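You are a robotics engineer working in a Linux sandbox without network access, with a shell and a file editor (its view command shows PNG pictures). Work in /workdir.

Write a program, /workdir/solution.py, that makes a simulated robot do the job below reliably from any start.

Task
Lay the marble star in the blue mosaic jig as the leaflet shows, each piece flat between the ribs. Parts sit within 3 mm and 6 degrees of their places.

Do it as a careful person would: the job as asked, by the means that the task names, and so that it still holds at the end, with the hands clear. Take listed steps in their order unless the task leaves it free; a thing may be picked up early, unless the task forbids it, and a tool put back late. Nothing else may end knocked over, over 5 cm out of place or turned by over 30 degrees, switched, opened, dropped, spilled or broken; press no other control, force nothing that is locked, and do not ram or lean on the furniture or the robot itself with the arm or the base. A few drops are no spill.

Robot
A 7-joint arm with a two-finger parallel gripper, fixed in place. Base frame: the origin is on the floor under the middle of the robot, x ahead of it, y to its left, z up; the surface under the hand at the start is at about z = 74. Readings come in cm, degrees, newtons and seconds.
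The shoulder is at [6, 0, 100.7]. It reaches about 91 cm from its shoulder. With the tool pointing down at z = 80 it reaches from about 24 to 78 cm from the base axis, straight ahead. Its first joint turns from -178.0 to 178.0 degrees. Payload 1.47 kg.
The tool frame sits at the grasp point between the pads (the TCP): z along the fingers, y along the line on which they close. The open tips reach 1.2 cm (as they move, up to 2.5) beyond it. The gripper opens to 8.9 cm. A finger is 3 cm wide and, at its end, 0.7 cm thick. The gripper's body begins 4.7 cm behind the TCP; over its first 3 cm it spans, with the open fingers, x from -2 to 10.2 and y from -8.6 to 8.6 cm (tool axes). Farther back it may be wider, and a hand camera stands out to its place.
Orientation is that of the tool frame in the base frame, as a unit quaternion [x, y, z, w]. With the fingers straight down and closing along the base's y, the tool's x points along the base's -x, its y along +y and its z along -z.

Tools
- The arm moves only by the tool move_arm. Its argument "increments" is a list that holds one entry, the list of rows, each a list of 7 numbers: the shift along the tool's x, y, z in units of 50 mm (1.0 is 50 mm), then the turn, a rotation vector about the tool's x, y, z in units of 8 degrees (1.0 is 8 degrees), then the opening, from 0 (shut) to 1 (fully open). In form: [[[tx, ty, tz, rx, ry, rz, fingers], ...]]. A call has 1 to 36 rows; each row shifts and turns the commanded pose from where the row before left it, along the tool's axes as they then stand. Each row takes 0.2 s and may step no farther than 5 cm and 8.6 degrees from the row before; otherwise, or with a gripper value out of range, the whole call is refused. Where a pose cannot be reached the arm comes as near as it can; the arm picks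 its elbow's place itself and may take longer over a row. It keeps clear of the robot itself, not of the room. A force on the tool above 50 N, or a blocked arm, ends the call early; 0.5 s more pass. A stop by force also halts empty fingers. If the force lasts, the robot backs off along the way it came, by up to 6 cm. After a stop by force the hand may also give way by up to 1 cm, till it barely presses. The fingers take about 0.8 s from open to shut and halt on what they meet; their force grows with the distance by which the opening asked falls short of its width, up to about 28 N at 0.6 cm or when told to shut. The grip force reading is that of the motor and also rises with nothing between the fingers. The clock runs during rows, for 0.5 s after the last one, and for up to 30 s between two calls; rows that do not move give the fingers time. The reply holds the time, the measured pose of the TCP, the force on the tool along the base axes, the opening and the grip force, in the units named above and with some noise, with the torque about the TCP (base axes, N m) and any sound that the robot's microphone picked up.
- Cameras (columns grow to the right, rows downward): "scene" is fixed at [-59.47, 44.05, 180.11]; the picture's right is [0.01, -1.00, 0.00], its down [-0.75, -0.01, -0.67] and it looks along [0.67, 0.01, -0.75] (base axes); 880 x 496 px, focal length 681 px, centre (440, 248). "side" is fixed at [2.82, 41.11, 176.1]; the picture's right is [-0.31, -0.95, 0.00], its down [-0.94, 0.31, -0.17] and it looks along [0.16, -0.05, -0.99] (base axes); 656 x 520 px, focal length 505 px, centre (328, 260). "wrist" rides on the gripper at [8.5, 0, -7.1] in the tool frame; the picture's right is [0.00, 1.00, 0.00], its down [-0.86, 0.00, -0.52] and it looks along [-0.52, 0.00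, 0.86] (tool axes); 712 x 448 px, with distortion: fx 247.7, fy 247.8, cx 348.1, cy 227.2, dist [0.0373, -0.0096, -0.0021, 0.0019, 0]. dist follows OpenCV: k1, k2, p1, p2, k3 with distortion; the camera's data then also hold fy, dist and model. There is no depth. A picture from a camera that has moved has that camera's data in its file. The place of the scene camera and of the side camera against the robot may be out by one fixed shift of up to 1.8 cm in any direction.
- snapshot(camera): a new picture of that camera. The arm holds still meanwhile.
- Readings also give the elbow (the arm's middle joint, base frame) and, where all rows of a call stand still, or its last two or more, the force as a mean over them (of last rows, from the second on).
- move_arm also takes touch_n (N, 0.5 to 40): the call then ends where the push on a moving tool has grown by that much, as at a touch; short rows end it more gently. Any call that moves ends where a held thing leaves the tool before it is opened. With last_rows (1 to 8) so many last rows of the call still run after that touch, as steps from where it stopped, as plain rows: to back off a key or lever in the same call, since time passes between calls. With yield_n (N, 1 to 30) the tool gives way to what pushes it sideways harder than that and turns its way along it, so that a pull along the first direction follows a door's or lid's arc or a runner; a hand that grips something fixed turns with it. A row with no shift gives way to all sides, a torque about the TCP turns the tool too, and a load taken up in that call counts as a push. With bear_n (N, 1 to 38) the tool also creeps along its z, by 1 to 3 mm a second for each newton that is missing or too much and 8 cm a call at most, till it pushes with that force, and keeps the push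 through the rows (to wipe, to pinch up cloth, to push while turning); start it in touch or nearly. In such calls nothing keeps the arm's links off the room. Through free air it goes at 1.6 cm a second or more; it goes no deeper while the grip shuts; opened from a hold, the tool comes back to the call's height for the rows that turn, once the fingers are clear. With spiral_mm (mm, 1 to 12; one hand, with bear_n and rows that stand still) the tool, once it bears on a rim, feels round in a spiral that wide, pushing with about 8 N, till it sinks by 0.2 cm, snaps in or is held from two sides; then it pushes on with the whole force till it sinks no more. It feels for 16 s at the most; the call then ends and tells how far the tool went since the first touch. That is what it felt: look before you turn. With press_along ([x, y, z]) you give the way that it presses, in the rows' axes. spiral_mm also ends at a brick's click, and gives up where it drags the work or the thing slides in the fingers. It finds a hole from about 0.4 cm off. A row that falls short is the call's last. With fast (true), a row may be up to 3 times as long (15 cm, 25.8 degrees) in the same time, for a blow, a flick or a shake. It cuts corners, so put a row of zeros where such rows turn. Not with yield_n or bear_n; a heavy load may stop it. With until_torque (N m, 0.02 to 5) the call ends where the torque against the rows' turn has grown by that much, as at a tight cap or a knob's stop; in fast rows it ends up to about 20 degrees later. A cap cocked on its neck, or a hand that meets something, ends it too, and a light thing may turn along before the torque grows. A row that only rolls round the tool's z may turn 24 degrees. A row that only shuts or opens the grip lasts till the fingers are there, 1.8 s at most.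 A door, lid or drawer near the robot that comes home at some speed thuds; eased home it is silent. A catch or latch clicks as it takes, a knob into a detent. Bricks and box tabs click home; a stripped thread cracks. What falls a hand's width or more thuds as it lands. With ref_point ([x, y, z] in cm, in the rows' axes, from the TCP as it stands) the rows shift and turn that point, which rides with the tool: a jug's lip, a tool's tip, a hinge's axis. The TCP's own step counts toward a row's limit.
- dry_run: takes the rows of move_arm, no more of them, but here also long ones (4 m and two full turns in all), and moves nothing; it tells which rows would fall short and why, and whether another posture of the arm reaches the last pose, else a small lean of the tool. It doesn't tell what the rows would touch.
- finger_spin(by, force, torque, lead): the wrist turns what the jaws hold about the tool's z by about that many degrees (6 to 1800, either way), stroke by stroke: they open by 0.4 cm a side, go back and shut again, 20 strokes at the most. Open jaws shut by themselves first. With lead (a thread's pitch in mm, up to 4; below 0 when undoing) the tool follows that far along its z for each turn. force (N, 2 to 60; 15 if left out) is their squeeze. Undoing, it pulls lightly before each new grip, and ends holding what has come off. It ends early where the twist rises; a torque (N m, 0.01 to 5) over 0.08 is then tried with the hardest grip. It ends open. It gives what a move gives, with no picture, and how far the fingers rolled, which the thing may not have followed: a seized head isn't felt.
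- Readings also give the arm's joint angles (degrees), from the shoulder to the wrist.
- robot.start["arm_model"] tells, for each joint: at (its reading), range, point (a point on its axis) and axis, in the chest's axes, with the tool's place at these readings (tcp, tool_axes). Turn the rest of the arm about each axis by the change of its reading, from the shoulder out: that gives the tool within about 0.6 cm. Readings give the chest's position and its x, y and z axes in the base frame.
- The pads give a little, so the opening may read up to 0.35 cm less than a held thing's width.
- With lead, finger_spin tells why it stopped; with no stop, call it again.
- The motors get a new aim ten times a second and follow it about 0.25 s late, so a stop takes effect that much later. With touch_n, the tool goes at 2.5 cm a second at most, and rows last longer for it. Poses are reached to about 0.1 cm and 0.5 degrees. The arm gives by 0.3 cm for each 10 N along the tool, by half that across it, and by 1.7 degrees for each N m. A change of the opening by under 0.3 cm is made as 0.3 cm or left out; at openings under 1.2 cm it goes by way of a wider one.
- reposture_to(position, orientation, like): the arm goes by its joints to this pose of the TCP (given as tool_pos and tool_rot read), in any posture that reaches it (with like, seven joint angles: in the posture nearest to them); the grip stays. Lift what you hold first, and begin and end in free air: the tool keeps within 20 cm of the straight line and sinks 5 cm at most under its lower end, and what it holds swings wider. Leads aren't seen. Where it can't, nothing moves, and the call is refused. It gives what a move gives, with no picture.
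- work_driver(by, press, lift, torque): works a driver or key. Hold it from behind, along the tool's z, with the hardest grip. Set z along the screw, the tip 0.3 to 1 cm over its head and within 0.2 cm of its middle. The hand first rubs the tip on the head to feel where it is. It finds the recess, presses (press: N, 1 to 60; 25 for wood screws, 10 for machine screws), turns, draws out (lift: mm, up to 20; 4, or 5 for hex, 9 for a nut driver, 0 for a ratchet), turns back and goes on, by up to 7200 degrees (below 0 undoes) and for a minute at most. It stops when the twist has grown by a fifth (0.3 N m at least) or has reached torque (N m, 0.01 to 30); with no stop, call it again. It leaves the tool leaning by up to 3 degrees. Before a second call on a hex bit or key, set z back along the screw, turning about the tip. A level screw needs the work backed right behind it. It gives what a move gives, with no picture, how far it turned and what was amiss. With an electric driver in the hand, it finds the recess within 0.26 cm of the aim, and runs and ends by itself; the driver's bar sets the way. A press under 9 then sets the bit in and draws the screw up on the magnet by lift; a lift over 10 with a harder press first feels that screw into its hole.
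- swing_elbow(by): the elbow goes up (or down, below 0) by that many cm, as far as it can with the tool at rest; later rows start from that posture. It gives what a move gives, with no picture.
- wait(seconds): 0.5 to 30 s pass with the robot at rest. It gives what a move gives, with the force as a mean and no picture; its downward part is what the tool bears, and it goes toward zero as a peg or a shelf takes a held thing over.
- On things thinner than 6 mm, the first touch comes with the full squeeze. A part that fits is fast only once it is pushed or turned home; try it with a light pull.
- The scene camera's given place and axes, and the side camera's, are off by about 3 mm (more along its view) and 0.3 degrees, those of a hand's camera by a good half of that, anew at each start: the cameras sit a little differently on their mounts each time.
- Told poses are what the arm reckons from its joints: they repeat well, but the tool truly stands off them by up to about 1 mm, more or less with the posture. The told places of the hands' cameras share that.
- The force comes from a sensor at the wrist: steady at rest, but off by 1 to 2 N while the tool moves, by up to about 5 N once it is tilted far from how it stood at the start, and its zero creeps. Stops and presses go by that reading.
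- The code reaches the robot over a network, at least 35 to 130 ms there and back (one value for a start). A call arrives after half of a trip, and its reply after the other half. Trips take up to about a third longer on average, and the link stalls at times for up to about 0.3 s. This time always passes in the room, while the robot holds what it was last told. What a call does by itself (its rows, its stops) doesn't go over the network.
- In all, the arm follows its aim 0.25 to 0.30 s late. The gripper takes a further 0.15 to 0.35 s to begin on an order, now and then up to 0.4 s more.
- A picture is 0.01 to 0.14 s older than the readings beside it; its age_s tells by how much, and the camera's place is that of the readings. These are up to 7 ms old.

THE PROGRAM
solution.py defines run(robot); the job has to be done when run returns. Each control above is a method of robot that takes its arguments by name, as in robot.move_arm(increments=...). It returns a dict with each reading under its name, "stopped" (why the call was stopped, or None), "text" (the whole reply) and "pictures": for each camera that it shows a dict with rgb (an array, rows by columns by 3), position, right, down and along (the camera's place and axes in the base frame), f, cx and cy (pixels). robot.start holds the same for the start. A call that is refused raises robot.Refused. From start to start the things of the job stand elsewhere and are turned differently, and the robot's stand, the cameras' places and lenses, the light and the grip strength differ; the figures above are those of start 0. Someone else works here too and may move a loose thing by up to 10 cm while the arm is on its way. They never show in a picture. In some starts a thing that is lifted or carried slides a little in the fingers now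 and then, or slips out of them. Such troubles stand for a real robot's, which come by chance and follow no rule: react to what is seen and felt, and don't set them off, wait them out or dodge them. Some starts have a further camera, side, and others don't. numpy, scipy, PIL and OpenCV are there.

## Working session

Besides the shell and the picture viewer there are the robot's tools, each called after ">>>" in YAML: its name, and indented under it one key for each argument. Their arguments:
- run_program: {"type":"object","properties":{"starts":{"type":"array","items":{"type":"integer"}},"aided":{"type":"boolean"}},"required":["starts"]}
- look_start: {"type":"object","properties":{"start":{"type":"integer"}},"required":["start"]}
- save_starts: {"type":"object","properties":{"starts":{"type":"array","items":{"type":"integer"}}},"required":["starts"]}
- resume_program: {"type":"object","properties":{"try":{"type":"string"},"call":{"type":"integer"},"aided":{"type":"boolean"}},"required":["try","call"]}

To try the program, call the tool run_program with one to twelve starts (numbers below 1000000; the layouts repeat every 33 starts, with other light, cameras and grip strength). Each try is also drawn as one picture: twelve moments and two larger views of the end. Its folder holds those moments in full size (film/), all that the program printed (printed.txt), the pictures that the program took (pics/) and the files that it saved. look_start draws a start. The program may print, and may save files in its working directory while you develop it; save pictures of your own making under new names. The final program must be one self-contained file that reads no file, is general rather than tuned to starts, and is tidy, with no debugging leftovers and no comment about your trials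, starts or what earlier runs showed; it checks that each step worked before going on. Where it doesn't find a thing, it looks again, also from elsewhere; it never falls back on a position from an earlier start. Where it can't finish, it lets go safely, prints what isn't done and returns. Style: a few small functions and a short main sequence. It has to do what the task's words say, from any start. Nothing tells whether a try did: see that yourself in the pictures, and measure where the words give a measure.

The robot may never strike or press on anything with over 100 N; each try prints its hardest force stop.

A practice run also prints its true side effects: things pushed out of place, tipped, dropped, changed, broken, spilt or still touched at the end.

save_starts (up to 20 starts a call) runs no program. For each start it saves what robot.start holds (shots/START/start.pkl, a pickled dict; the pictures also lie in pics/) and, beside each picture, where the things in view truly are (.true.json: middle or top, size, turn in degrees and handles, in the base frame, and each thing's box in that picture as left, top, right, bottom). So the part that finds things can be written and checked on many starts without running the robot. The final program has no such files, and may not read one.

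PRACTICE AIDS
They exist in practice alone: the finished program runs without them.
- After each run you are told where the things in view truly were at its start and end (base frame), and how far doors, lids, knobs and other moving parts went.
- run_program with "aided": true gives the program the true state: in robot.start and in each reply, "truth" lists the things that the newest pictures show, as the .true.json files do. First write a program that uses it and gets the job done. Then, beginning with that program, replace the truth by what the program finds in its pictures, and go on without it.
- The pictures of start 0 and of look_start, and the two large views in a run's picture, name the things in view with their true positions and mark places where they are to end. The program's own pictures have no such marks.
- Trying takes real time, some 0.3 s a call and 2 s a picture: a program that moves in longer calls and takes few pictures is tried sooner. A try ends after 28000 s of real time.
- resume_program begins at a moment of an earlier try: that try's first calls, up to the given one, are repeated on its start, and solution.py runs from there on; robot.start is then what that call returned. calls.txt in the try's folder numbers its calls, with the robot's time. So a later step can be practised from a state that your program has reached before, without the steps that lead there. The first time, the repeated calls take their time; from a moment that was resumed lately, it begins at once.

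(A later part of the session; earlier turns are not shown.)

View /workdir/v/leaf.png

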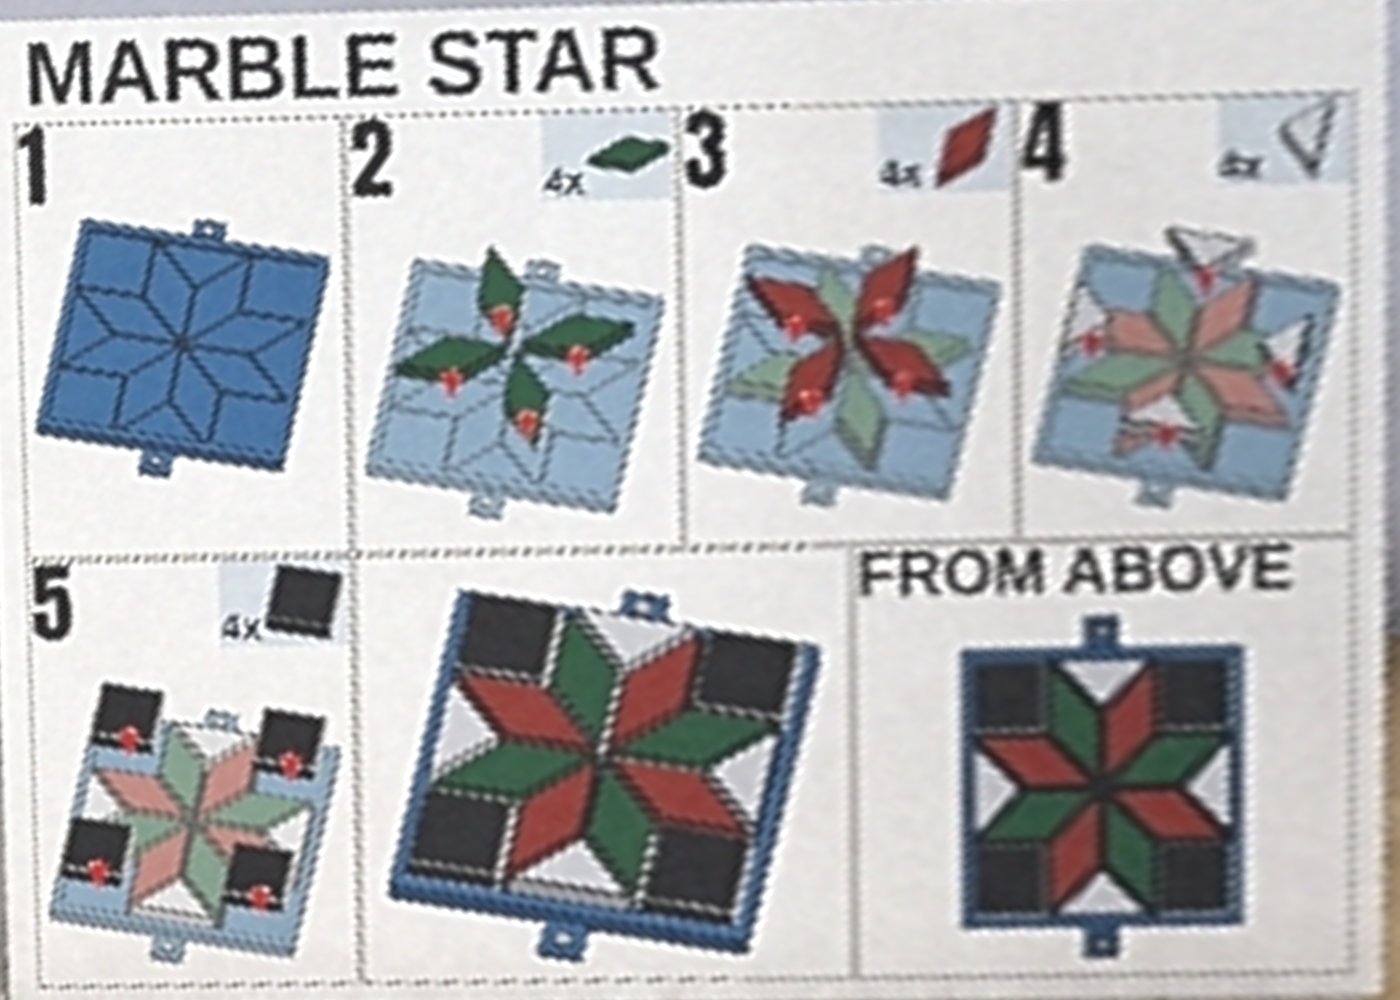

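View /workdir/v/s1.png

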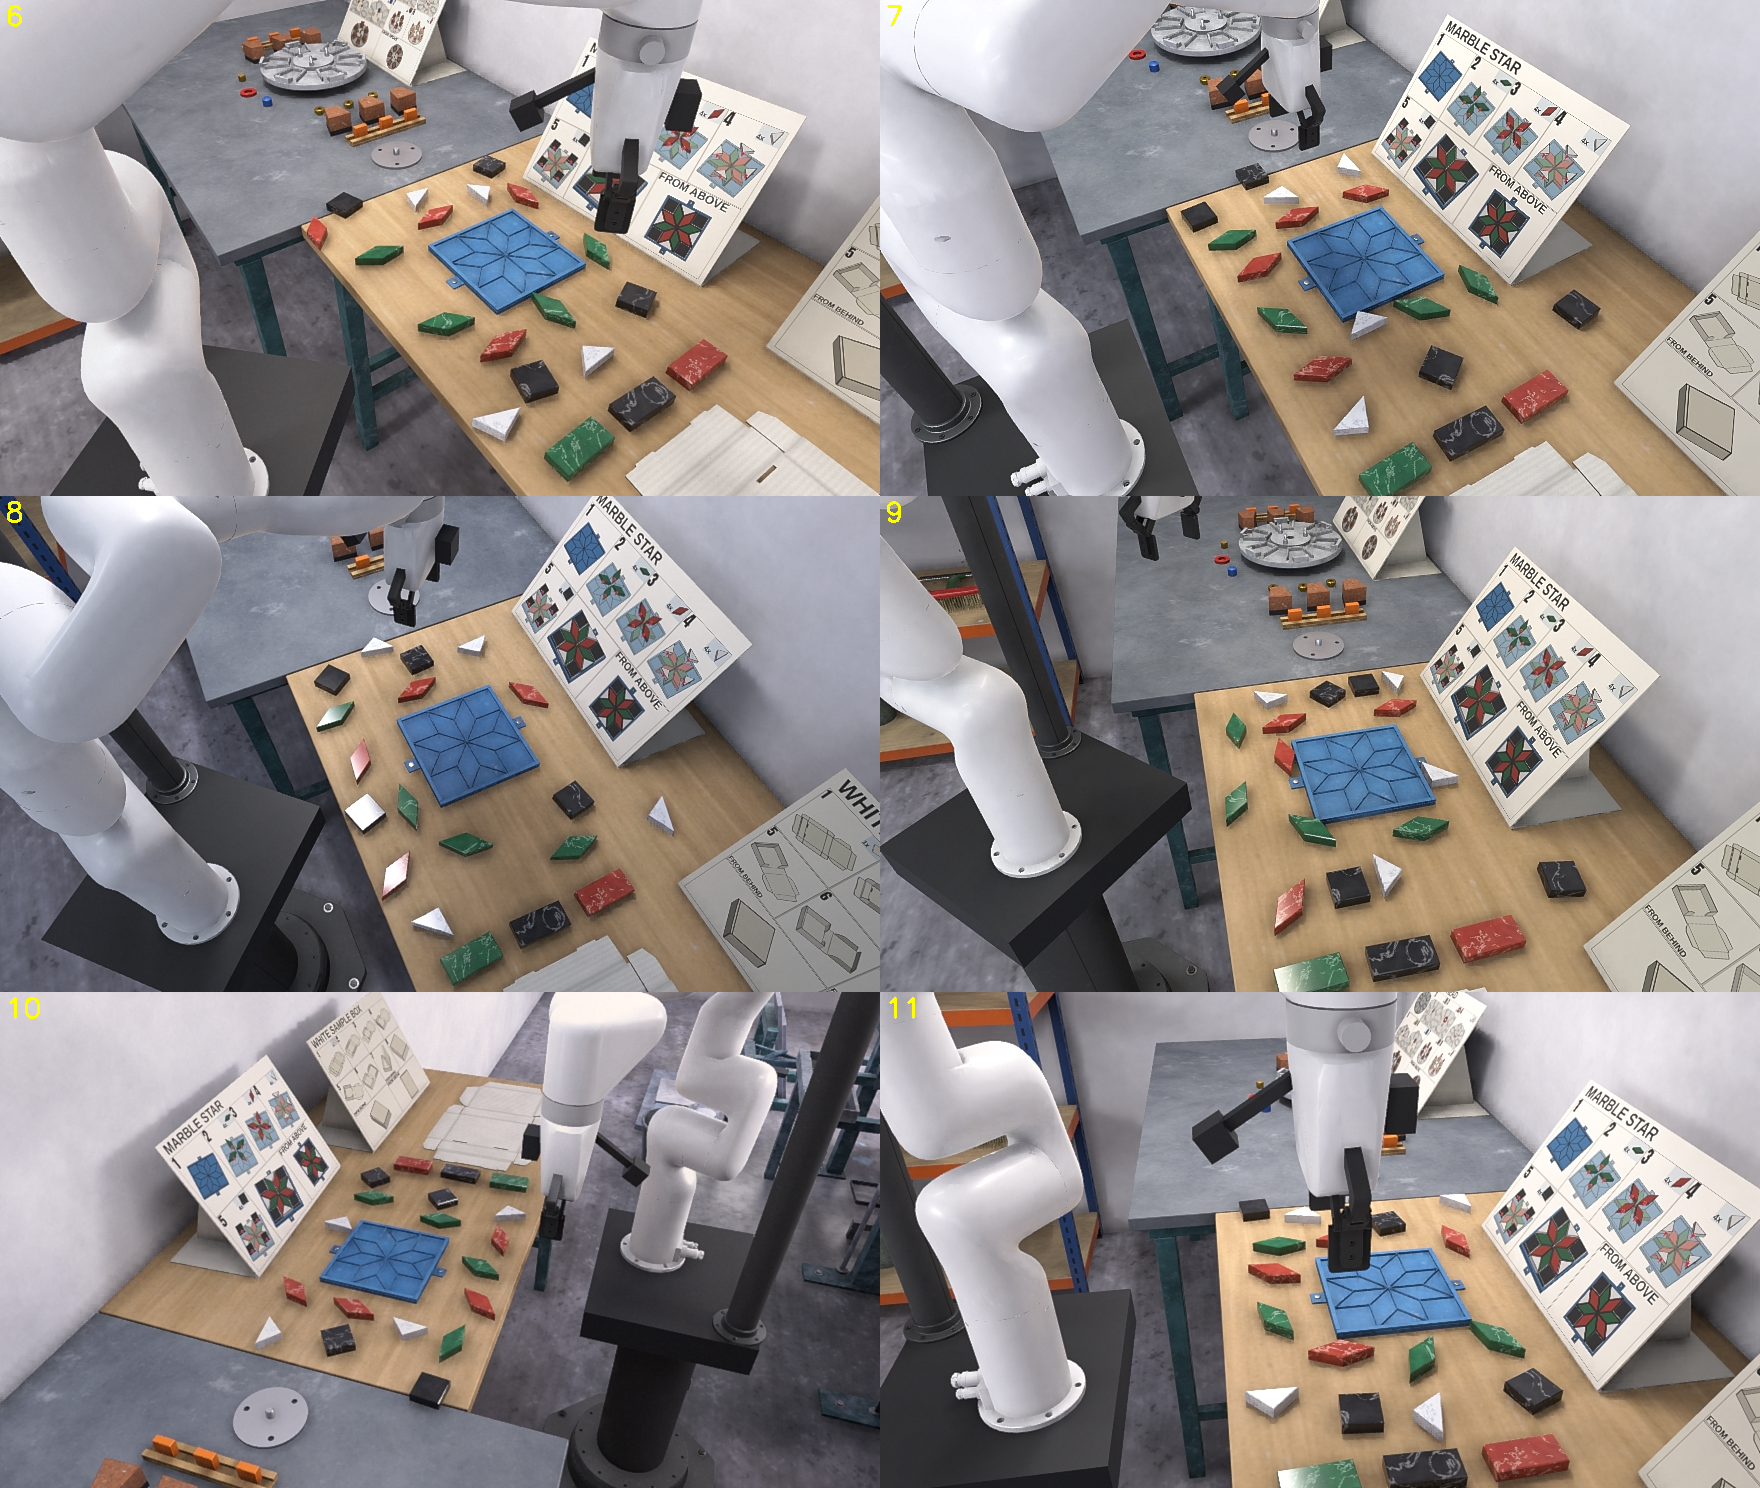

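```bash
cd /workdir; python3 -c "
import pickle,json,numpy as np
from scipy.spatial.transform import Rotation as Ro
np.set_printoptions(precision=4,suppress=True,linewidth=200)
for i in range(0,33,3):
    s=pickle.load(open(f'shots/{i}/start.pkl','rb'))
    w=s['pictures']['wrist']
    R=Ro.from_quat(s['tool_rot']).as_matrix()
    print(i,R.T@(w['position']-s['tool_pos']),R.T@w['along'],w['f'],w['fy'],w['cx'],w['cy'],w['dist'],w['rgb'].shape,s['joint angles'])
    print('   ',s['pictures']['scene']['position'],s['pictures']['scene']['f'],s['pictures']['side']['position'],s['pictures']['side']['f'])
"
cat > solution.py <<'E'
import time, pickle
import numpy as np
from scipy.spatial.transform import Rotation as Ro

def down(yaw, pitch=0):
    return (Ro.from_euler('z', yaw, degrees=True) * Ro.from_quat([0, 1, 0, 0]) * Ro.from_euler('y', pitch, degrees=True)).as_matrix()

class Arm:
    def __init__(s, robot):
        s.r = robot; s.last = robot.start; s.w = 1.0; s.log = []
    def pose(s):
        return np.array(s.last['tool_pos']), Ro.from_quat(s.last['tool_rot']).as_matrix()
    def go(s, p, R, w=None, **kw):
        if w is not None: s.w = w
        p0, R0 = s.pose()
        rv = Ro.from_matrix(R0.T @ R).as_rotvec()
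        n = int(max(1, np.ceil(np.linalg.norm(p - p0) / 4), np.ceil(np.degrees(np.linalg.norm(rv)) / 8)))
        rows = []
        for i in range(n):
            Ri = R0 @ Ro.from_rotvec(rv * i / n).as_matrix()
            rows.append([*(Ri.T @ (p - p0) / n / 5), *(np.degrees(rv) / n / 8), s.w])
        rows.append([0]*6+[s.w])
        t = time.time()
        s.last = s.r.move_arm(increments=[[[float(x) for x in r] for r in rows]], **kw)
        p1, R1 = s.pose()
        print('go', np.round(p, 2), 'err', np.round(p1 - p, 2), np.round(np.degrees(Ro.from_matrix(R1 @ R.T).as_rotvec()), 2), s.last['stopped'], s.last['clock'], s.last['gripper_width'], list(s.last['pictures']), round(time.time() - t, 2), s.last['joint angles'])
    def snap(s, cam='wrist'):
        t = time.time()
        r = s.r.snapshot(camera=cam)
        print('snap', round(time.time() - t, 2), [k for k in r], r.get('clock'))
        s.log.append((dict(s.last, pictures=None), dict(r, pictures={k: dict(v) for k, v in r['pictures'].items()})))

def run(robot):
    a = Arm(robot)
    print(robot.start.get('truth'))
    J = np.array([30.0, 45.5, 74])
    for yaw, z in ((56, 92), (56, 84), (146, 84), (-34, 84)):
        a.go(J + [0, 0, z - 74], down(yaw)); a.snap()
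    print(a.last['text'])
    a.go(J + [0, 0, 6], down(56)); a.snap()
    a.go(J + [0, 0, 6], down(56), 0.4); a.go(J + [0, 0, 6], down(56), 0.4); a.snap()
    a.go(J + [0, 0, 6], down(56), 0.0); a.go(J + [0, 0, 6], down(56), 0.0);a.snap()
    a.go(J + [0, 0, 4.5], down(56, 25), 0.0); a.snap()
    a.snap('scene')
    print(robot.dry_run(increments=[[[0,0,-4,0,0,0,1],[20,0,0,0,0,0,1]]]))
    pickle.dump(a.log, open('log.pkl', 'wb'))
E
```

```text
0 [ 8.47   -0.0458 -7.1201] [-0.516   0.0008  0.8566] 247.7 247.8 348.1 227.2 [ 0.0373 -0.0096 -0.0021  0.0019  0.    ] (448, 712, 3) [45.8, 2.6, 1.4, 94.9, 0.0, 82.5, -132.9]
    [-59.47  44.05 180.11] 681.4 [  2.82  41.11 176.1 ] 505.2
3 [ 8.41 -0.06 -7.15] [-0.5181  0.0012  0.8553] 247.7 247.8 348.1 227.2 [ 0.0373 -0.0096 -0.0021  0.0019  0.    ] (448, 712, 3) [65.5, -36.3, -34.3, 123.6, -19.5, 87.7, -142.5]
    [ 26.28 -55.44 163.24] 615.1 [ 73.89  15.76 176.72] 443.7
6 [ 8.5156 -0.087  -7.117 ] [-0.518   0.0001  0.8554] 247.7 247.8 348.1 227.2 [ 0.0373 -0.0096 -0.0021  0.0019  0.    ] (448, 712, 3) [28.1, -2.9, 0.1, 101.5, 0.0, 81.3, -151.8]
    [ 39.37 -30.49 142.49] 588.9 [ 15.94  30.2  179.86] 586.3
9 [ 8.55  0.09 -7.14] [-0.5173 -0.0022  0.8558] 247.7 247.8 348.1 227.2 [ 0.0373 -0.0096 -0.0021  0.0019  0.    ] (448, 712, 3) [93.0, -16.0, 1.0, 117.7, 0.2, 78.3, -86.1]
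    [ 71.45 -28.13 145.3 ] 602.1 [ 19.3   22.51 178.01] 714.3
12 [ 8.5543  0.0229 -7.1229] [-0.5166 -0.0012  0.8563] 247.7 247.8 348.1 227.2 [ 0.0373 -0.0096 -0.0021  0.0019  0.    ] (448, 712, 3) [33.4, 1.9, 5.4, 108.6, -0.1, 69.6, -141.1]
    [ 16.29 -59.85 181.31] 681.4 [ 28.38  26.67 176.87] 525.0
15 [ 8.4557 -0.02   -7.1369] [-0.5158 -0.0022  0.8568] 247.7 247.8 348.1 227.2 [ 0.0373 -0.0096 -0.0021  0.0019  0.    ] (448, 712, 3) [94.8, -41.2, -62.4, 121.5, -36.1, 82.3, -134.8]
    [-17.19  91.17 164.07] 681.4 [ 28.27  17.46 178.2 ] 399.3
18 [ 8.57 -0.05 -7.17] [-0.5183 -0.0007  0.8552] 247.7 247.8 348.1 227.2 [ 0.0373 -0.0096 -0.0021  0.0019  0.    ] (448, 712, 3) [65.0, -24.5, -30.3, 130.2, -12.7, 71.7, -139.0]
    [-20.84  56.74 158.05] 658.2 [ 24.49 -10.83 206.99] 714.3
21 [ 8.61  0.13 -7.13] [-0.5173 -0.0003  0.8558] 247.7 247.8 348.1 227.2 [ 0.0373 -0.0096 -0.0021  0.0019  0.    ] (448, 712, 3) [87.9, -11.1, 0.7, 123.7, 0.1, 67.4, -91.5]
    [ 47.99 -17.56 148.65] 576.1 [  3.83  45.08 175.54] 501.8
24 [ 8.5145  0.0773 -7.1428] [-0.5167  0.0002  0.8562] 247.7 247.8 348.1 227.2 [ 0.0373 -0.0096 -0.0021  0.0019  0.    ] (448, 712, 3) [71.4, -53.3, -47.8, 127.6, -36.4, 93.6, -144.5]
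    [ -9.59  61.1  136.75] 661.4 [ 21.63  26.75 173.22] 555.8
27 [ 8.43 -0.06 -7.12] [-0.5188 -0.0009  0.855 ] 247.7 247.8 348.1 227.2 [ 0.0373 -0.0096 -0.0021  0.0019  0.    ] (448, 712, 3) [26.4, 0.7, 3.8, 108.2, -0.1, 71.1, -149.7]
    [ -3.22  71.48 147.29] 657.1 [ 78.44  32.5  205.51] 714.3
30 [ 8.5   0.13 -7.18] [-0.517 -0.003  0.856] 247.7 247.8 348.1 227.2 [ 0.0373 -0.0096 -0.0021  0.0019  0.    ] (448, 712, 3) [87.8, -39.0, -65.1, 121.1, -35.5, 80.0, -144.3]
    [-42.23  56.81 180.2 ] 681.4 [ 16.98  35.11 174.04] 465.3
```

>>> run_program:
  starts: [0]
  aided: true

```text
start 0: the program ran to its end; ended at 21 s after 20 calls; force stops 0; side effects: none; picture: runs/003_start0/film.png
truly, at the start (base frame, cm): green marble diamond middle [11.3, 40.3, 74.9], turned 146.0 degrees; red marble diamond middle [16.5, 58.8, 74.9], turned 132.0 degrees; green marble diamond middle [40.2, 33.0, 74.9], turned 51.0 degrees; red marble diamond middle [49.6, 45.4, 74.9], turned 125.0 degrees; green marble diamond middle [46.7, 38.6, 74.9], turned 134.0 degrees; red marble diamond middle [28.2, 24.1, 74.9], turned 49.0 degrees; green marble diamond middle [26.0, 32.5, 74.9], turned -156.0 degrees; red marble diamond middle [15.2, 28.6, 74.9], turned 147.0 degrees; white marble triangle middle [12.4, 51.6, 74.9], turned -176.0 degrees; white marble triangle middle [33.3, 19.3, 74.9], turned 147.0 degrees; white marble triangle middle [35.2, 62.3, 74.9], turned 36.0 degrees; white marble triangle middle [64.1, 44.9, 74.9], turned 80.0 degrees; black marble square middle [-0.2, 55.0, 74.9], turned 154.0 degrees; black marble square middle [42.0, 22.1, 74.9], turned 120.0 degrees; black marble square middle [26.9, 59.5, 74.9], turned 105.0 degrees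; black marble square middle [54.5, 30.6, 74.9], turned -56.0 degrees
truly, at the end (base frame, cm): green marble diamond middle [11.3, 40.3, 74.9], turned 146.0 degrees; red marble diamond middle [16.5, 58.8, 74.9], turned 132.0 degrees; green marble diamond middle [40.2, 33.0, 74.9], turned 51.0 degrees; red marble diamond middle [49.6, 45.4, 74.9], turned 125.0 degrees; green marble diamond middle [46.7, 38.6, 74.9], turned 134.0 degrees; red marble diamond middle [28.2, 24.1, 74.9], turned 49.0 degrees; green marble diamond middle [26.0, 32.5, 74.9], turned -156.0 degrees; red marble diamond middle [15.2, 28.6, 74.9], turned 147.0 degrees; white marble triangle middle [12.4, 51.6, 74.9], turned -176.0 degrees; white marble triangle middle [33.3, 19.3, 74.9], turned 147.0 degrees; white marble triangle middle [35.2, 62.3, 74.9], turned 36.0 degrees; white marble triangle middle [64.1, 44.9, 74.9], turned 80.0 degrees; black marble square middle [-0.2, 55.0, 74.9], turned 154.0 degrees; black marble square middle [42.0, 22.1, 74.9], turned 120.0 degrees; black marble square middle [26.9, 59.5, 74.9], turned 105.0 degrees; black marble square middle [54.5, 30.6, 74.9], turned -56.0 degrees
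and 0.0 degrees; another posture of the arm reaches the last pose)', 'would fall short': 'row 1 (row 1: the arm is stretched; short by 3.0 cm and 0.0 degrees; another posture of the arm reaches the last pose)', 'truth': [{'name': 'green marble diamond', 'centre': [11.3, 40.3, 74.9], 'size': [8.9, 3.7, 1.8], 'yaw': 146.0, 'tilt': 0, 'foot_top_z': [74.0, 75.8]}, {'name': 'red marble diamond', 'centre': [16.5, 58.8, 74.9], 'size': [8.9, 3.7, 1.8], 'yaw': 132.0, 'tilt': 0, 'foot_top_z': [74.0, 75.8]}, {'name': 'green marble diamond', 'centre': [40.2, 33.0, 74.9], 'size': [8.9, 3.7, 1.8], 'yaw': 51.0, 'tilt': 0, 'foot_top_z': [74.0, 75.8]}, {'name': 'red marble diamond', 'centre': [49.6, 45.4, 74.9], 'size': [8.9, 3.7, 1.8], 'yaw': 125.0, 'tilt': 0, 'foot_top_z': [74.0, 75.8]}, {'name': 'green marble diamond', 'centre': [46.7, 38.6, 74.9], 'size': [8.9, 3.7, 1.8], 'yaw': 134.0, 'tilt': 0, 'foot_top_z': [74.0, 75.8]}, {'name': 'red marble diamond', 'centre': [28.2, 24.1, 74.9], 'size': [8.9, 3.7, 1.8], 'yaw': 49.0, 'tilt': 0, 'foot_top_z': [74.0, 75.8]}, {'name': 'green marble diamond', 'centre': [26.0, 32.5, 74.9], 'size': [8.9, 3.7, 1.8], 'yaw': -156.0, 'tilt': 0, 'foot_top_z': [74.0, 75.8]}, {'name': 'red marble diamond', 'centre': [15.2, 28.6, 74.9], 'size': [8.9, 3.7, 1.8], 'yaw': 147.0, 'tilt': 0, 'foot_top_z': [74.0, 75.8]}, {'name': 'white marble triangle', 'centre': [12.4, 51.6, 74.9], 'size': [3.3, 6.7, 1.8], 'yaw': -176.0, 'tilt': 0, 'foot_top_z': [74.0, 75.8]}, {'name': 'white marble triangle', 'centre': [33.3, 19.3, 74.9], 'size': [3.3, 6.7, 1.8], 'yaw': 147.0, 'tilt': 0, 'foot_top_z': [74.0, 75.8]}, {'name': 'white marble triangle', 'centre': [35.2, 62.3, 74.9], 'size': [3.3, 6.7, 1.8], 'yaw': 36.0, 'tilt': 0, 'foot_top_z': [74.0, 75.8]}, {'name': 'white marble triangle',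 'centre': [64.1, 44.9, 74.9], 'size': [3.3, 6.7, 1.8], 'yaw': 80.0, 'tilt': 0, 'foot_top_z': [74.0, 75.8]}, {'name': 'black marble square', 'centre': [-0.2, 55.0, 74.9], 'size': [5.0, 5.0, 1.8], 'yaw': 154.0, 'tilt': 0, 'foot_top_z': [74.0, 75.8]}, {'name': 'black marble square', 'centre': [42.0, 22.1, 74.9], 'size': [5.0, 5.0, 1.8], 'yaw': 120.0, 'tilt': 0, 'foot_top_z': [74.0, 75.8]}, {'name': 'black marble square', 'centre': [26.9, 59.5, 74.9], 'size': [5.0, 5.0, 1.8], 'yaw': 105.0, 'tilt': 0, 'foot_top_z': [74.0, 75.8]}, {'name': 'black marble square', 'centre': [54.5, 30.6, 74.9], 'size': [5.0, 5.0, 1.8], 'yaw': -56.0, 'tilt': 0, 'foot_top_z': [74.0, 75.8]}], 'pictures': {}}
```

```bash
cd /workdir; ls runs/003_start0 runs/003_start0/pics; cut -c1-420 runs/003_start0/printed.txt | tail -n +2; head -5 runs/003_start0/calls.txt | cut -c1-300
```

```text
runs/003_start0:
calls.txt
film
film.png
log.pkl
pics
printed.txt
solution.py

runs/003_start0/pics:
000_scene.json
000_scene.png
000_side.json
000_side.png
000_wrist.json
000_wrist.png
002_wrist.json
002_wrist.png
004_wrist.json
004_wrist.png
007_wrist.json
007_wrist.png
009_wrist.json
009_wrist.png
012_wrist.json
012_wrist.png
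015_wrist.json
015_wrist.png
018_wrist.json
018_wrist.png
021_wrist.json
021_wrist.png
022_scene.json
022_scene.png
go [30.  45.5 92. ] err [-0.05 -0.03 -0.04] [-0.1  -0.05  0.05] None 2.4 8.88 [] 0.99 [51.4, 11.3, 11.6, 111.3, -2.7, 57.8, -171.9]
snap 0.85 ['stopped', 'text', 'taken', 'truth', 'pictures'] None
go [30.  45.5 84. ] err [ 0.03  0.06 -0.03] [-0.16  0.05 -0.05] None 3.7 8.88 [] 0.55 [51.1, 18.3, 11.8, 116.2, -5.1, 46.2, -170.2]
snap 0.69 ['stopped', 'text', 'taken', 'truth', 'pictures'] None
go [30.  45.5 84. ] err [ 0.15 -0.22  0.03] [  0.34  -0.1  -42.35] None 6.1 8.88 [] 0.99 [0.3, 101.6, 109.2, 110.7, -94.9, 111.7, -175.6]
snap 0.78 ['stopped', 'text', 'taken', 'truth', 'pictures'] None
go [30.  45.5 84. ] err [-0.12 -0.01  0.  ] [-0.22  0.07 -0.19] None 10.6 8.88 [] 1.71 [0.4, 99.5, 107.8, 109.9, -92.9, 109.9, -37.5]
snap 0.79 ['stopped', 'text', 'taken', 'truth', 'pictures'] None
clock: 10.6
tool_pos: [29.88, 45.49, 84.0]
tool_rot: [0.294, 0.956, -0.002, 0.0]
contact_force: [0.1, 0.0, 0.1]
torque: [0.0, 0.02, -0.01]
gripper_width: 8.88
gripper_force: 0.1
joint angles: [0.4, 99.5, 107.8, 109.9, -92.9, 109.9, -37.5]
elbow: [35.09, 5.2, 97.5]
joints allow a turn about the tool's z of: [210.0, -130.0]
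chest position: [0.0, -0.0, 100.7]
chest axes: [[1.0, 0.0, 0.0], [0.0, 1.0, 0.0], [0.0, 0.0, 1.0]]
go [30.  45.5 80. ] err [-0.04  0.   -0.01] [-0.1  -0.05  0.21] None 13.9 8.88 [] 1.23 [-2.3, 97.2, 100.1, 111.4, -93.1, 102.1, -128.0]
snap 0.74 ['stopped', 'text', 'taken', 'truth', 'pictures'] None
go [30.  45.5 80. ] err [ 0.05 -0.01  0.01] [-0.05 -0.16 -0.31] None 15.6 3.52 [] 0.63 [-2.4, 97.1, 100.1, 111.3, -93.1, 102.1, -127.6]
go [30.  45.5 80. ] err [-0.04  0.07 -0.01] [0.04 0.41 0.21] None 16.6 3.52 [] 0.42 [-2.1, 98.3, 100.8, 111.1, -93.6, 102.9, -128.4]
snap 0.68 ['stopped', 'text', 'taken', 'truth', 'pictures'] None
go [30.  45.5 80. ] err [-0.01 -0.06 -0.02] [ 0.05 -0.1   0.21] None 17.7 0.0 [] 0.46 [-2.3, 98.1, 100.7, 111.6, -93.9, 102.9, -128.1]
go [30.  45.5 80. ] err [-0.02  0.05 -0.01] [ 0.01 -0.26 -0.31] None 18.8 0.0 [] 0.52 [-2.1, 98.0, 100.7, 111.4, -93.9, 102.9, -127.6]
snap 0.76 ['stopped', 'text', 'taken', 'truth', 'pictures'] None
go [30.  45.5 78.5] err [-0.04 -0.1  -0.03] [ 0.06  0.02 -0.05] None 20.5 0.0 [] 0.83 [14.5, 95.0, 99.2, 81.7, -78.8, 116.9, -135.2]
snap 0.8 ['stopped', 'text', 'taken', 'truth', 'pictures'] None
snap 0.64 ['stopped', 'text', 'taken', 'truth', 'pictures'] None
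{'stopped': None, 'text': 'would fall short: row 1 (row 1: the arm is stretched; short by 3.0 cm and 0.0 degrees; another posture of the arm reaches the last pose)', 'would fall short': 'row 1 (row 1: the arm is stretched; short by 3.0 cm and 0.0 degrees; another posture of the arm reaches the last pose)', 'truth': [{'name': 'green marble diamond', 'centre': [11.3, 40.3, 74.9], 'size': [8.9, 3.7, 1.8], 'yaw': 146.0, 
1 2.4 s move_arm
2 2.5 s snapshot
3 3.7 s move_arm
4 3.8 s snapshot
5 6.1 s move_arm
```

```bash
cd /workdir; cat > grid.py <<'E'
import sys,cv2,numpy as np
def grid(ims,cols):
    H=max(i.shape[0] for i in ims);W=max(i.shape[1] for i in ims)
    ims=[np.pad(i,((0,H-i.shape[0]),(0,W-i.shape[1]),(0,0))) for i in ims]
    while len(ims)%cols: ims.append(np.zeros_like(ims[0]))
    return np.vstack([np.hstack(ims[i:i+cols]) for i in range(0,len(ims),cols)])
if __name__=='__main__':
    cv2.imwrite(sys.argv[1],grid([cv2.imread(f) for f in sys.argv[3:]],int(sys.argv[2])))
E
P=runs/003_start0/pics; python3 grid.py v/a.png 2 $P/002_wrist.png $P/004_wrist.png $P/012_wrist.png $P/015_wrist.png $P/018_wrist.png $P/021_wrist.png
python3 -c "
import cv2
im=cv2.imread('$P/012_wrist.png')
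cv2.imwrite('v/b.png',cv2.resize(im[0:300,120:600],None,fx=3,fy=3,interpolation=cv2.INTER_CUBIC))"
```

```text
(no output)
```

View /workdir/v/a.png

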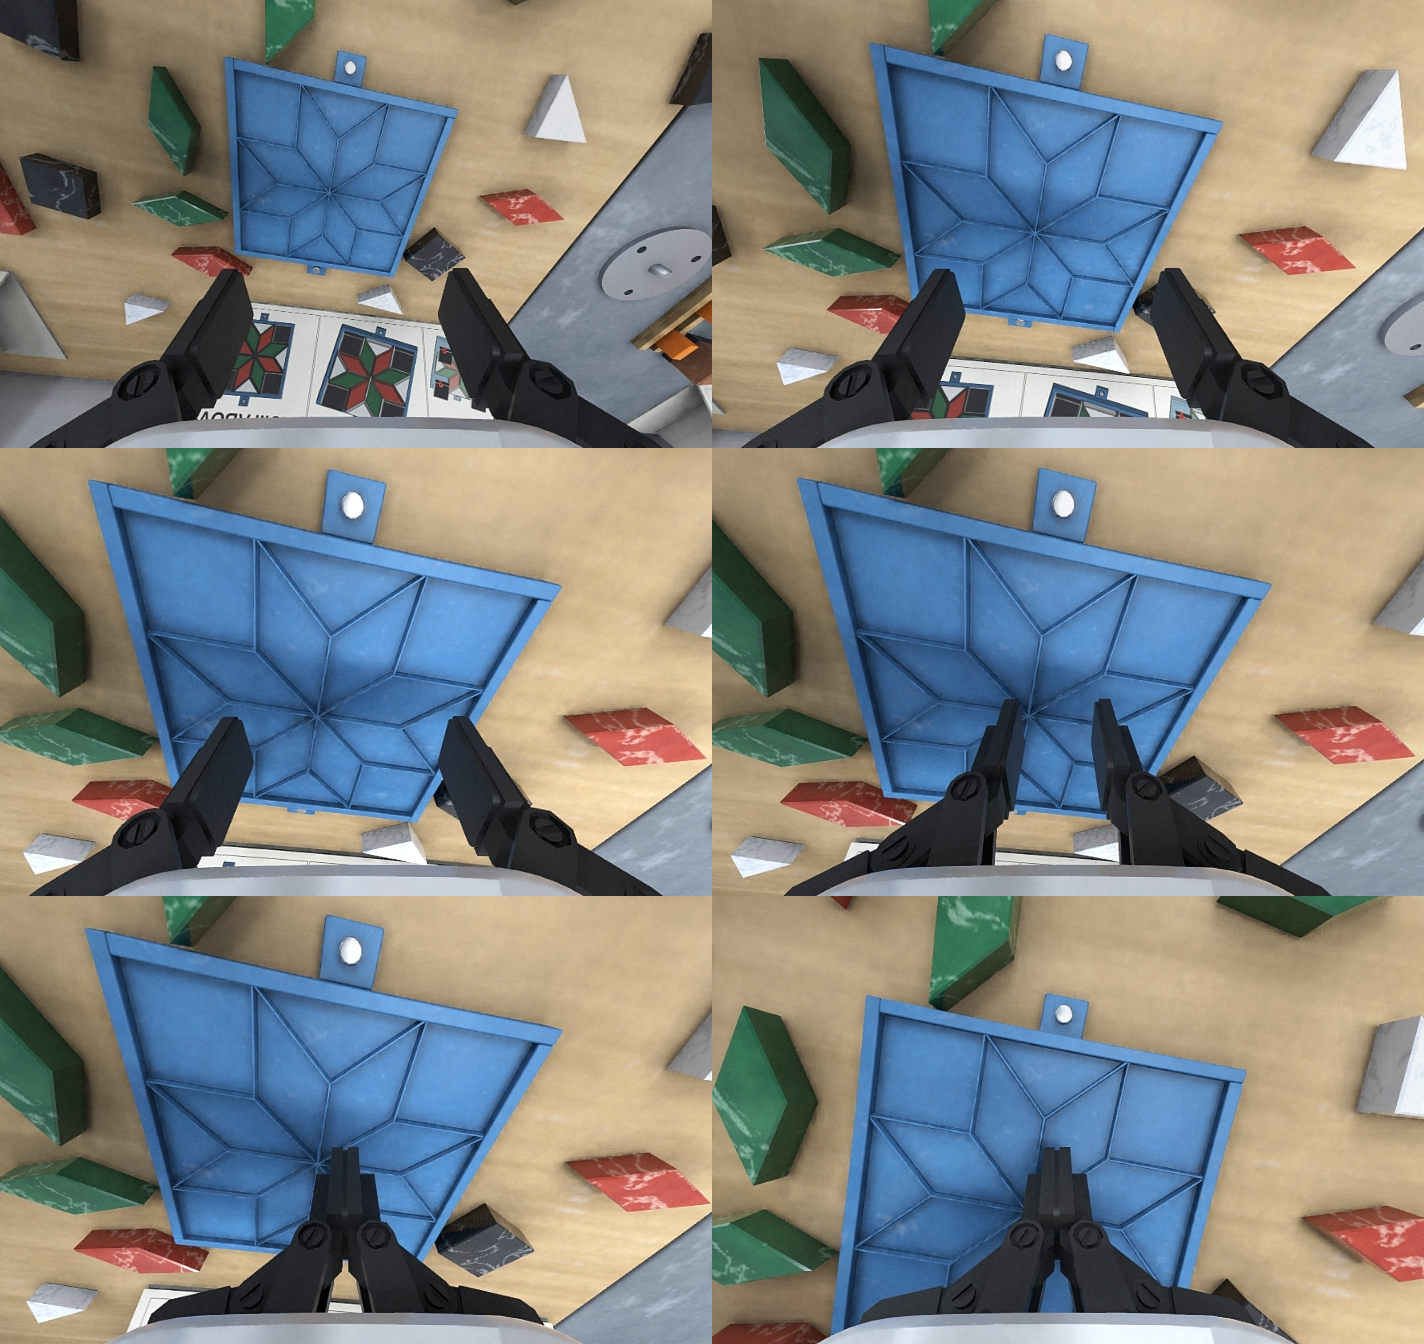

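View /workdir/v/b.png

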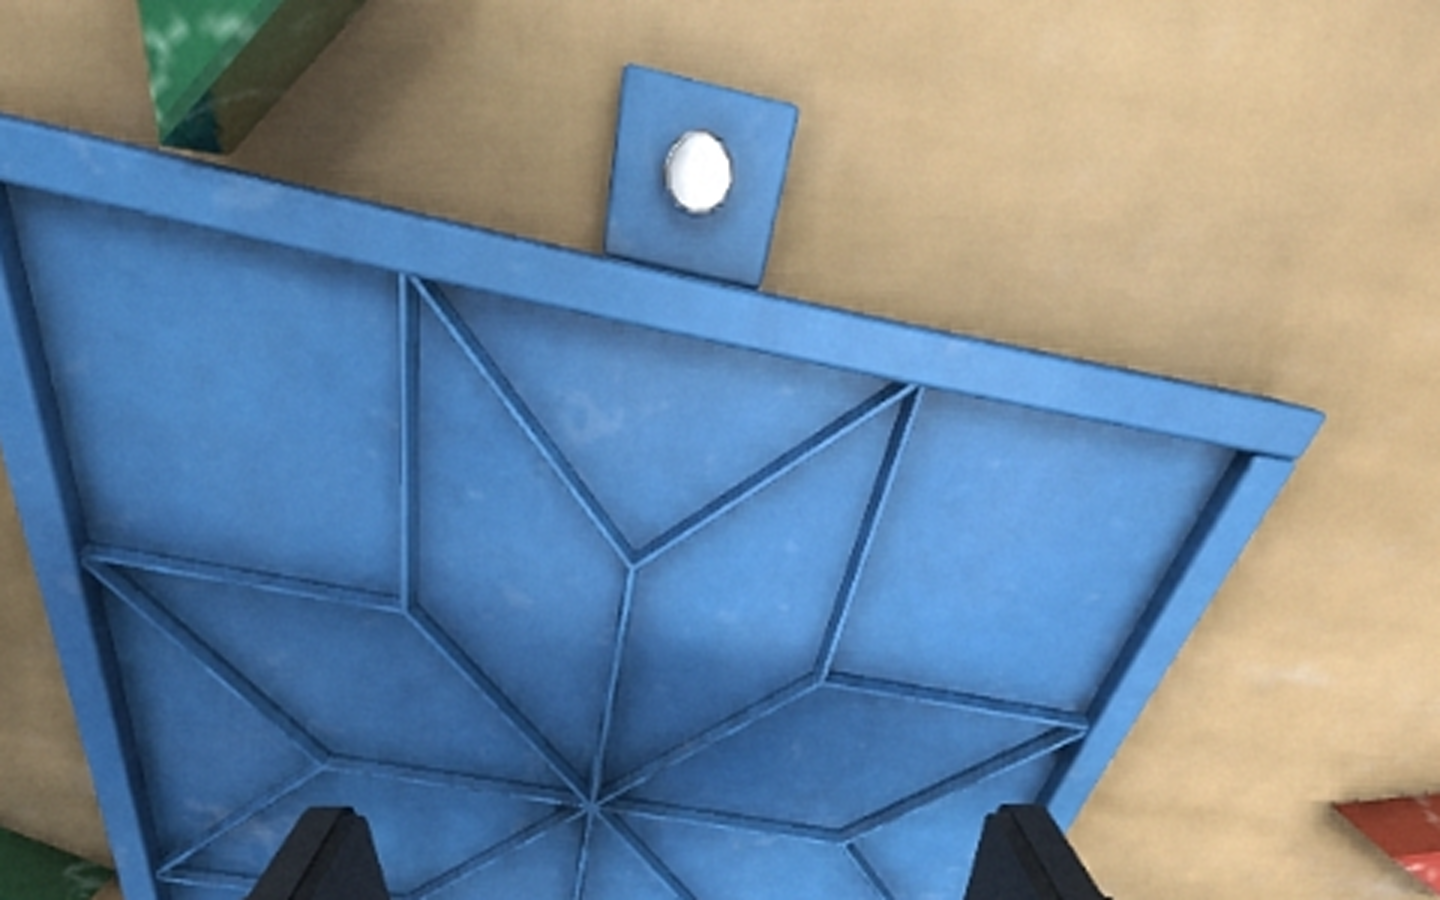

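```bash
cd /workdir; cat > util.py <<'E'
import numpy as np, cv2, pickle, json
from grid import grid
np.set_printoptions(precision=3,suppress=True,linewidth=200)
class Cam:
    def __init__(s,p):
        s.rgb=p['rgb']; s.pos=np.array(p['position'],float)
        u,_,vt=np.linalg.svd(np.array([p['right'],p['down'],p['along']],float).T); s.R=u@vt
        s.f=np.array([p['f'],p.get('fy',p['f'])]); s.c=np.array([p['cx'],p['cy']]); s.d=np.array(p.get('dist',[0]*5),float)
    def proj(s,P):
        q=(np.asarray(P,float)-s.pos)@s.R; x=q[...,0]/q[...,2]; y=q[...,1]/q[...,2]
        k1,k2,p1,p2,k3=s.d; r=x*x+y*y; g=1+r*(k1+r*(k2+r*k3))
        return np.stack([x*g+2*p1*x*y+p2*(r+2*x*x),y*g+p1*(r+2*y*y)+2*p2*x*y],-1)*s.f+s.c
    def ray(s,uv):
        K=np.array([[s.f[0],0,s.c[0]],[0,s.f[1],s.c[1]],[0,0,1]])
        n=cv2.undistortPoints(np.float64(uv).reshape(-1,1,2),K,s.d).reshape(-1,2)
        return np.c_[n,np.ones(len(n))]@s.R.T
    def onz(s,uv,z):
        r=s.ray(uv); return s.pos+r*((z-s.pos[2])/r[:,2:3])
    def ortho(s,c,yaw,half,res,z):
        g=np.arange(-half,half,res); X,Y=np.meshgrid(g,-g); a=np.radians(yaw)
        P=np.stack([c[0]+X*np.cos(a)-Y*np.sin(a),c[1]+X*np.sin(a)+Y*np.cos(a),X*0+z],-1)
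        uv=s.proj(P).astype(np.float32)
        return cv2.remap(s.rgb,uv[...,0],uv[...,1],cv2.INTER_CUBIC)
def start(i): return pickle.load(open(f'shots/{i}/start.pkl','rb'))
def truth(i): return json.load(open(f'shots/{i}/pics/000_scene.true.json'))['things']
E
python3 - <<'E'
from util import *
for i in range(33):
    o=[]
    for t in truth(i):
        x,y,_=t['centre']; r=np.hypot(x-6,y); az=np.degrees(np.arctan2(y,x-6))
        if r>69: o.append(f"{t['name'][0]}{t['name'].split()[-1][0]} r{r:.0f} a{(t['yaw']-az+90)%180-90:.0f}")
    print(i,'; '.join(o))
# ortho views
ims=[]
for i in range(12):
    s=start(i); c=np.mean([t['centre'] for t in truth(i)],0); az=np.degrees(np.arctan2(c[1],c[0]-6))
    cam=Cam(s['pictures']['side']); im=cam.ortho(c,az-90,50,0.22,74)[:,:,::-1].copy()
    r0=np.hypot(c[0]-6,c[1]); cv2.circle(im,(227,int(227+r0/0.22)),int(71/0.22),(0,255,255),1); cv2.putText(im,str(i),(5,25),0,0.9,(0,255,255),2)
    ims.append(im)
cv2.imwrite('v/a.png',grid(ims,4))
E
```

```text
0 wt r73 a42
1 rd r76 a85; rd r69 a-79; wt r79 a-4; wt r70 a-86
2 rd r72 a-23; wt r76 a70; bs r70 a-65
3 wt r73 a34
4 wt r74 a10
5 rd r69 a-2; wt r76 a-79
6 rd r75 a73; gd r70 a69; wt r72 a-27; bs r81 a78
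7 wt r70 a-34; bs r74 a18
8 wt r76 a-6
9 wt r71 a-12; bs r76 a8
10 rd r71 a-63; wt r75 a-29
11 rd r69 a81; wt r80 a11
12 gd r71 a-56
13 
14 rd r75 a-37; wt r71 a-28
15 wt r72 a-41
16 wt r76 a-57
17 wt r72 a-27; bs r69 a-86
18 gd r71 a90; bs r77 a-49; bs r72 a-60
19 
20 rd r69 a-47; wt r76 a-68
21 wt r75 a-82
22 rd r74 a38; gd r72 a-73; wt r75 a-8; bs r83 a-15
23 gd r77 a-84; rd r82 a-42
24 
25 
26 bs r71 a-41
27 rd r70 a51
28 rd r72 a62; wt r77 a-41; bs r70 a-14
29 wt r69 a-76; bs r73 a8
30 gd r72 a75; gd r70 a87; wt r69 a63; wt r74 a15
31 wt r84 a71; bs r75 a67
32 
```

View /workdir/v/a.png

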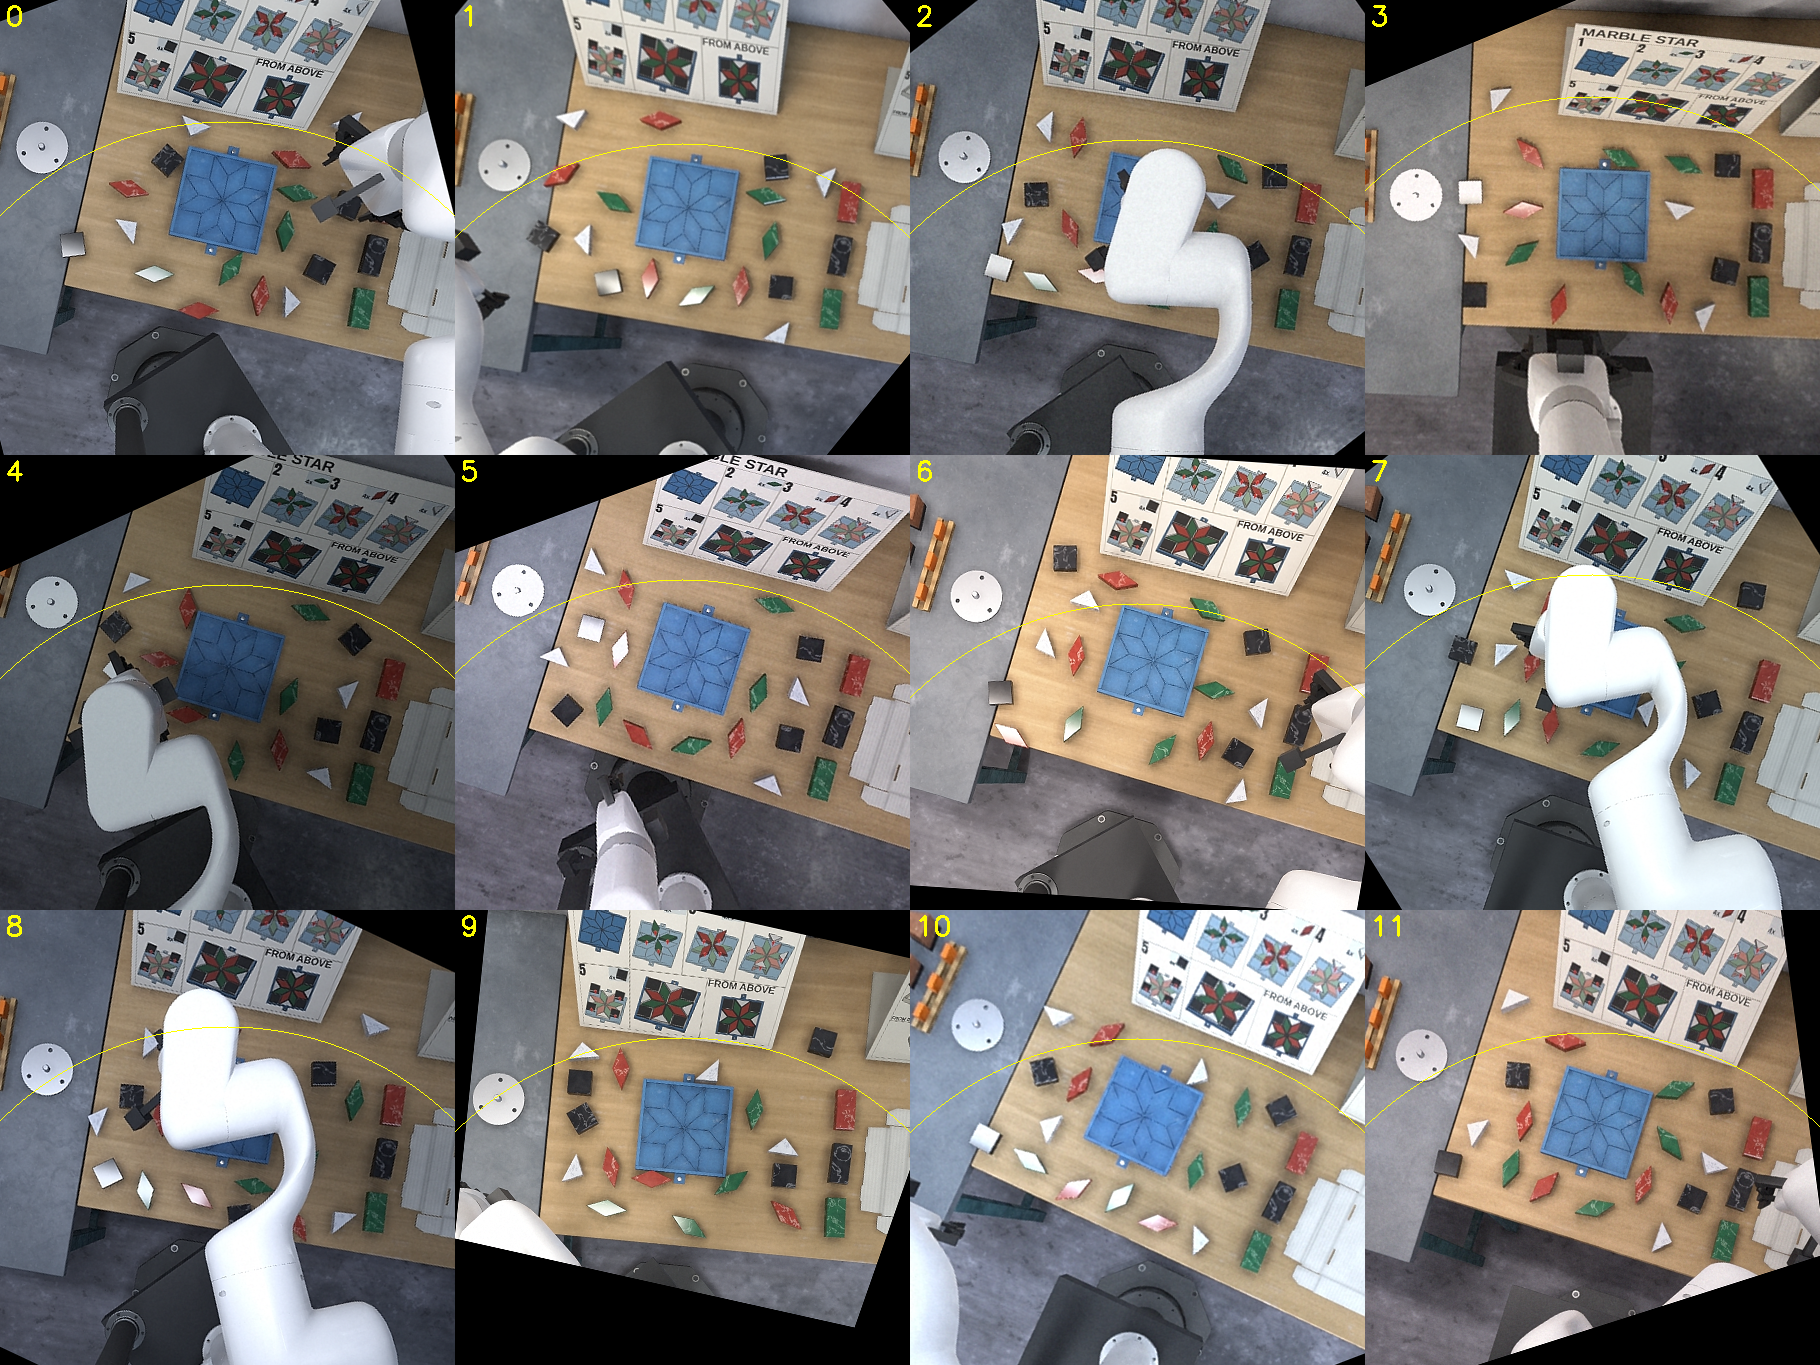

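```bash
cd /workdir; cat > jiggeo.py <<'E'
from util import *
from scipy.ndimage import map_coordinates
log=pickle.load(open('runs/003_start0/log.pkl','rb'))
cams=[Cam(r['pictures']['wrist']) for _,r in log if 'wrist' in r['pictures']]
def jig0(cam,z=75.0):
    im=cam.ortho([30,45.5],0,20,0.05,z).astype(int)
    m=((im[...,2]-im[...,0])>45).astype(np.uint8)
    m=cv2.morphologyEx(m,cv2.MORPH_CLOSE,np.ones((9,9)))
    m=cv2.morphologyEx(m,cv2.MORPH_OPEN,cv2.getStructuringElement(cv2.MORPH_ELLIPSE,(61,61)))
    c=max(cv2.findContours(m,0,1)[0],key=cv2.contourArea); (x,y),(w,h),a=cv2.minAreaRect(c)
    return 30-20+x*.05,45.5+20-y*.05,w*.05,h*.05,-a
if __name__=='__main__':
    for c in cams[:4]: print(np.array(jig0(c)))
    x,y,_,_,a=jig0(cams[0])
    ims=[cams[k].ortho([x,y],a,13.5,0.03,74.7)[:,:,::-1] for k in (1,2,3,7)]
    cv2.imwrite('v/a.png',grid(ims,2))
E
python3 jiggeo.py
```

```text
[ 32.488  45.712  19.834  20.789 -45.   ]
[ 32.512  45.734  19.967  20.859 -44.56 ]
[ 32.363  45.837  19.905  20.577 -45.   ]
[ 32.364  45.615  19.905  20.686 -44.806]
```

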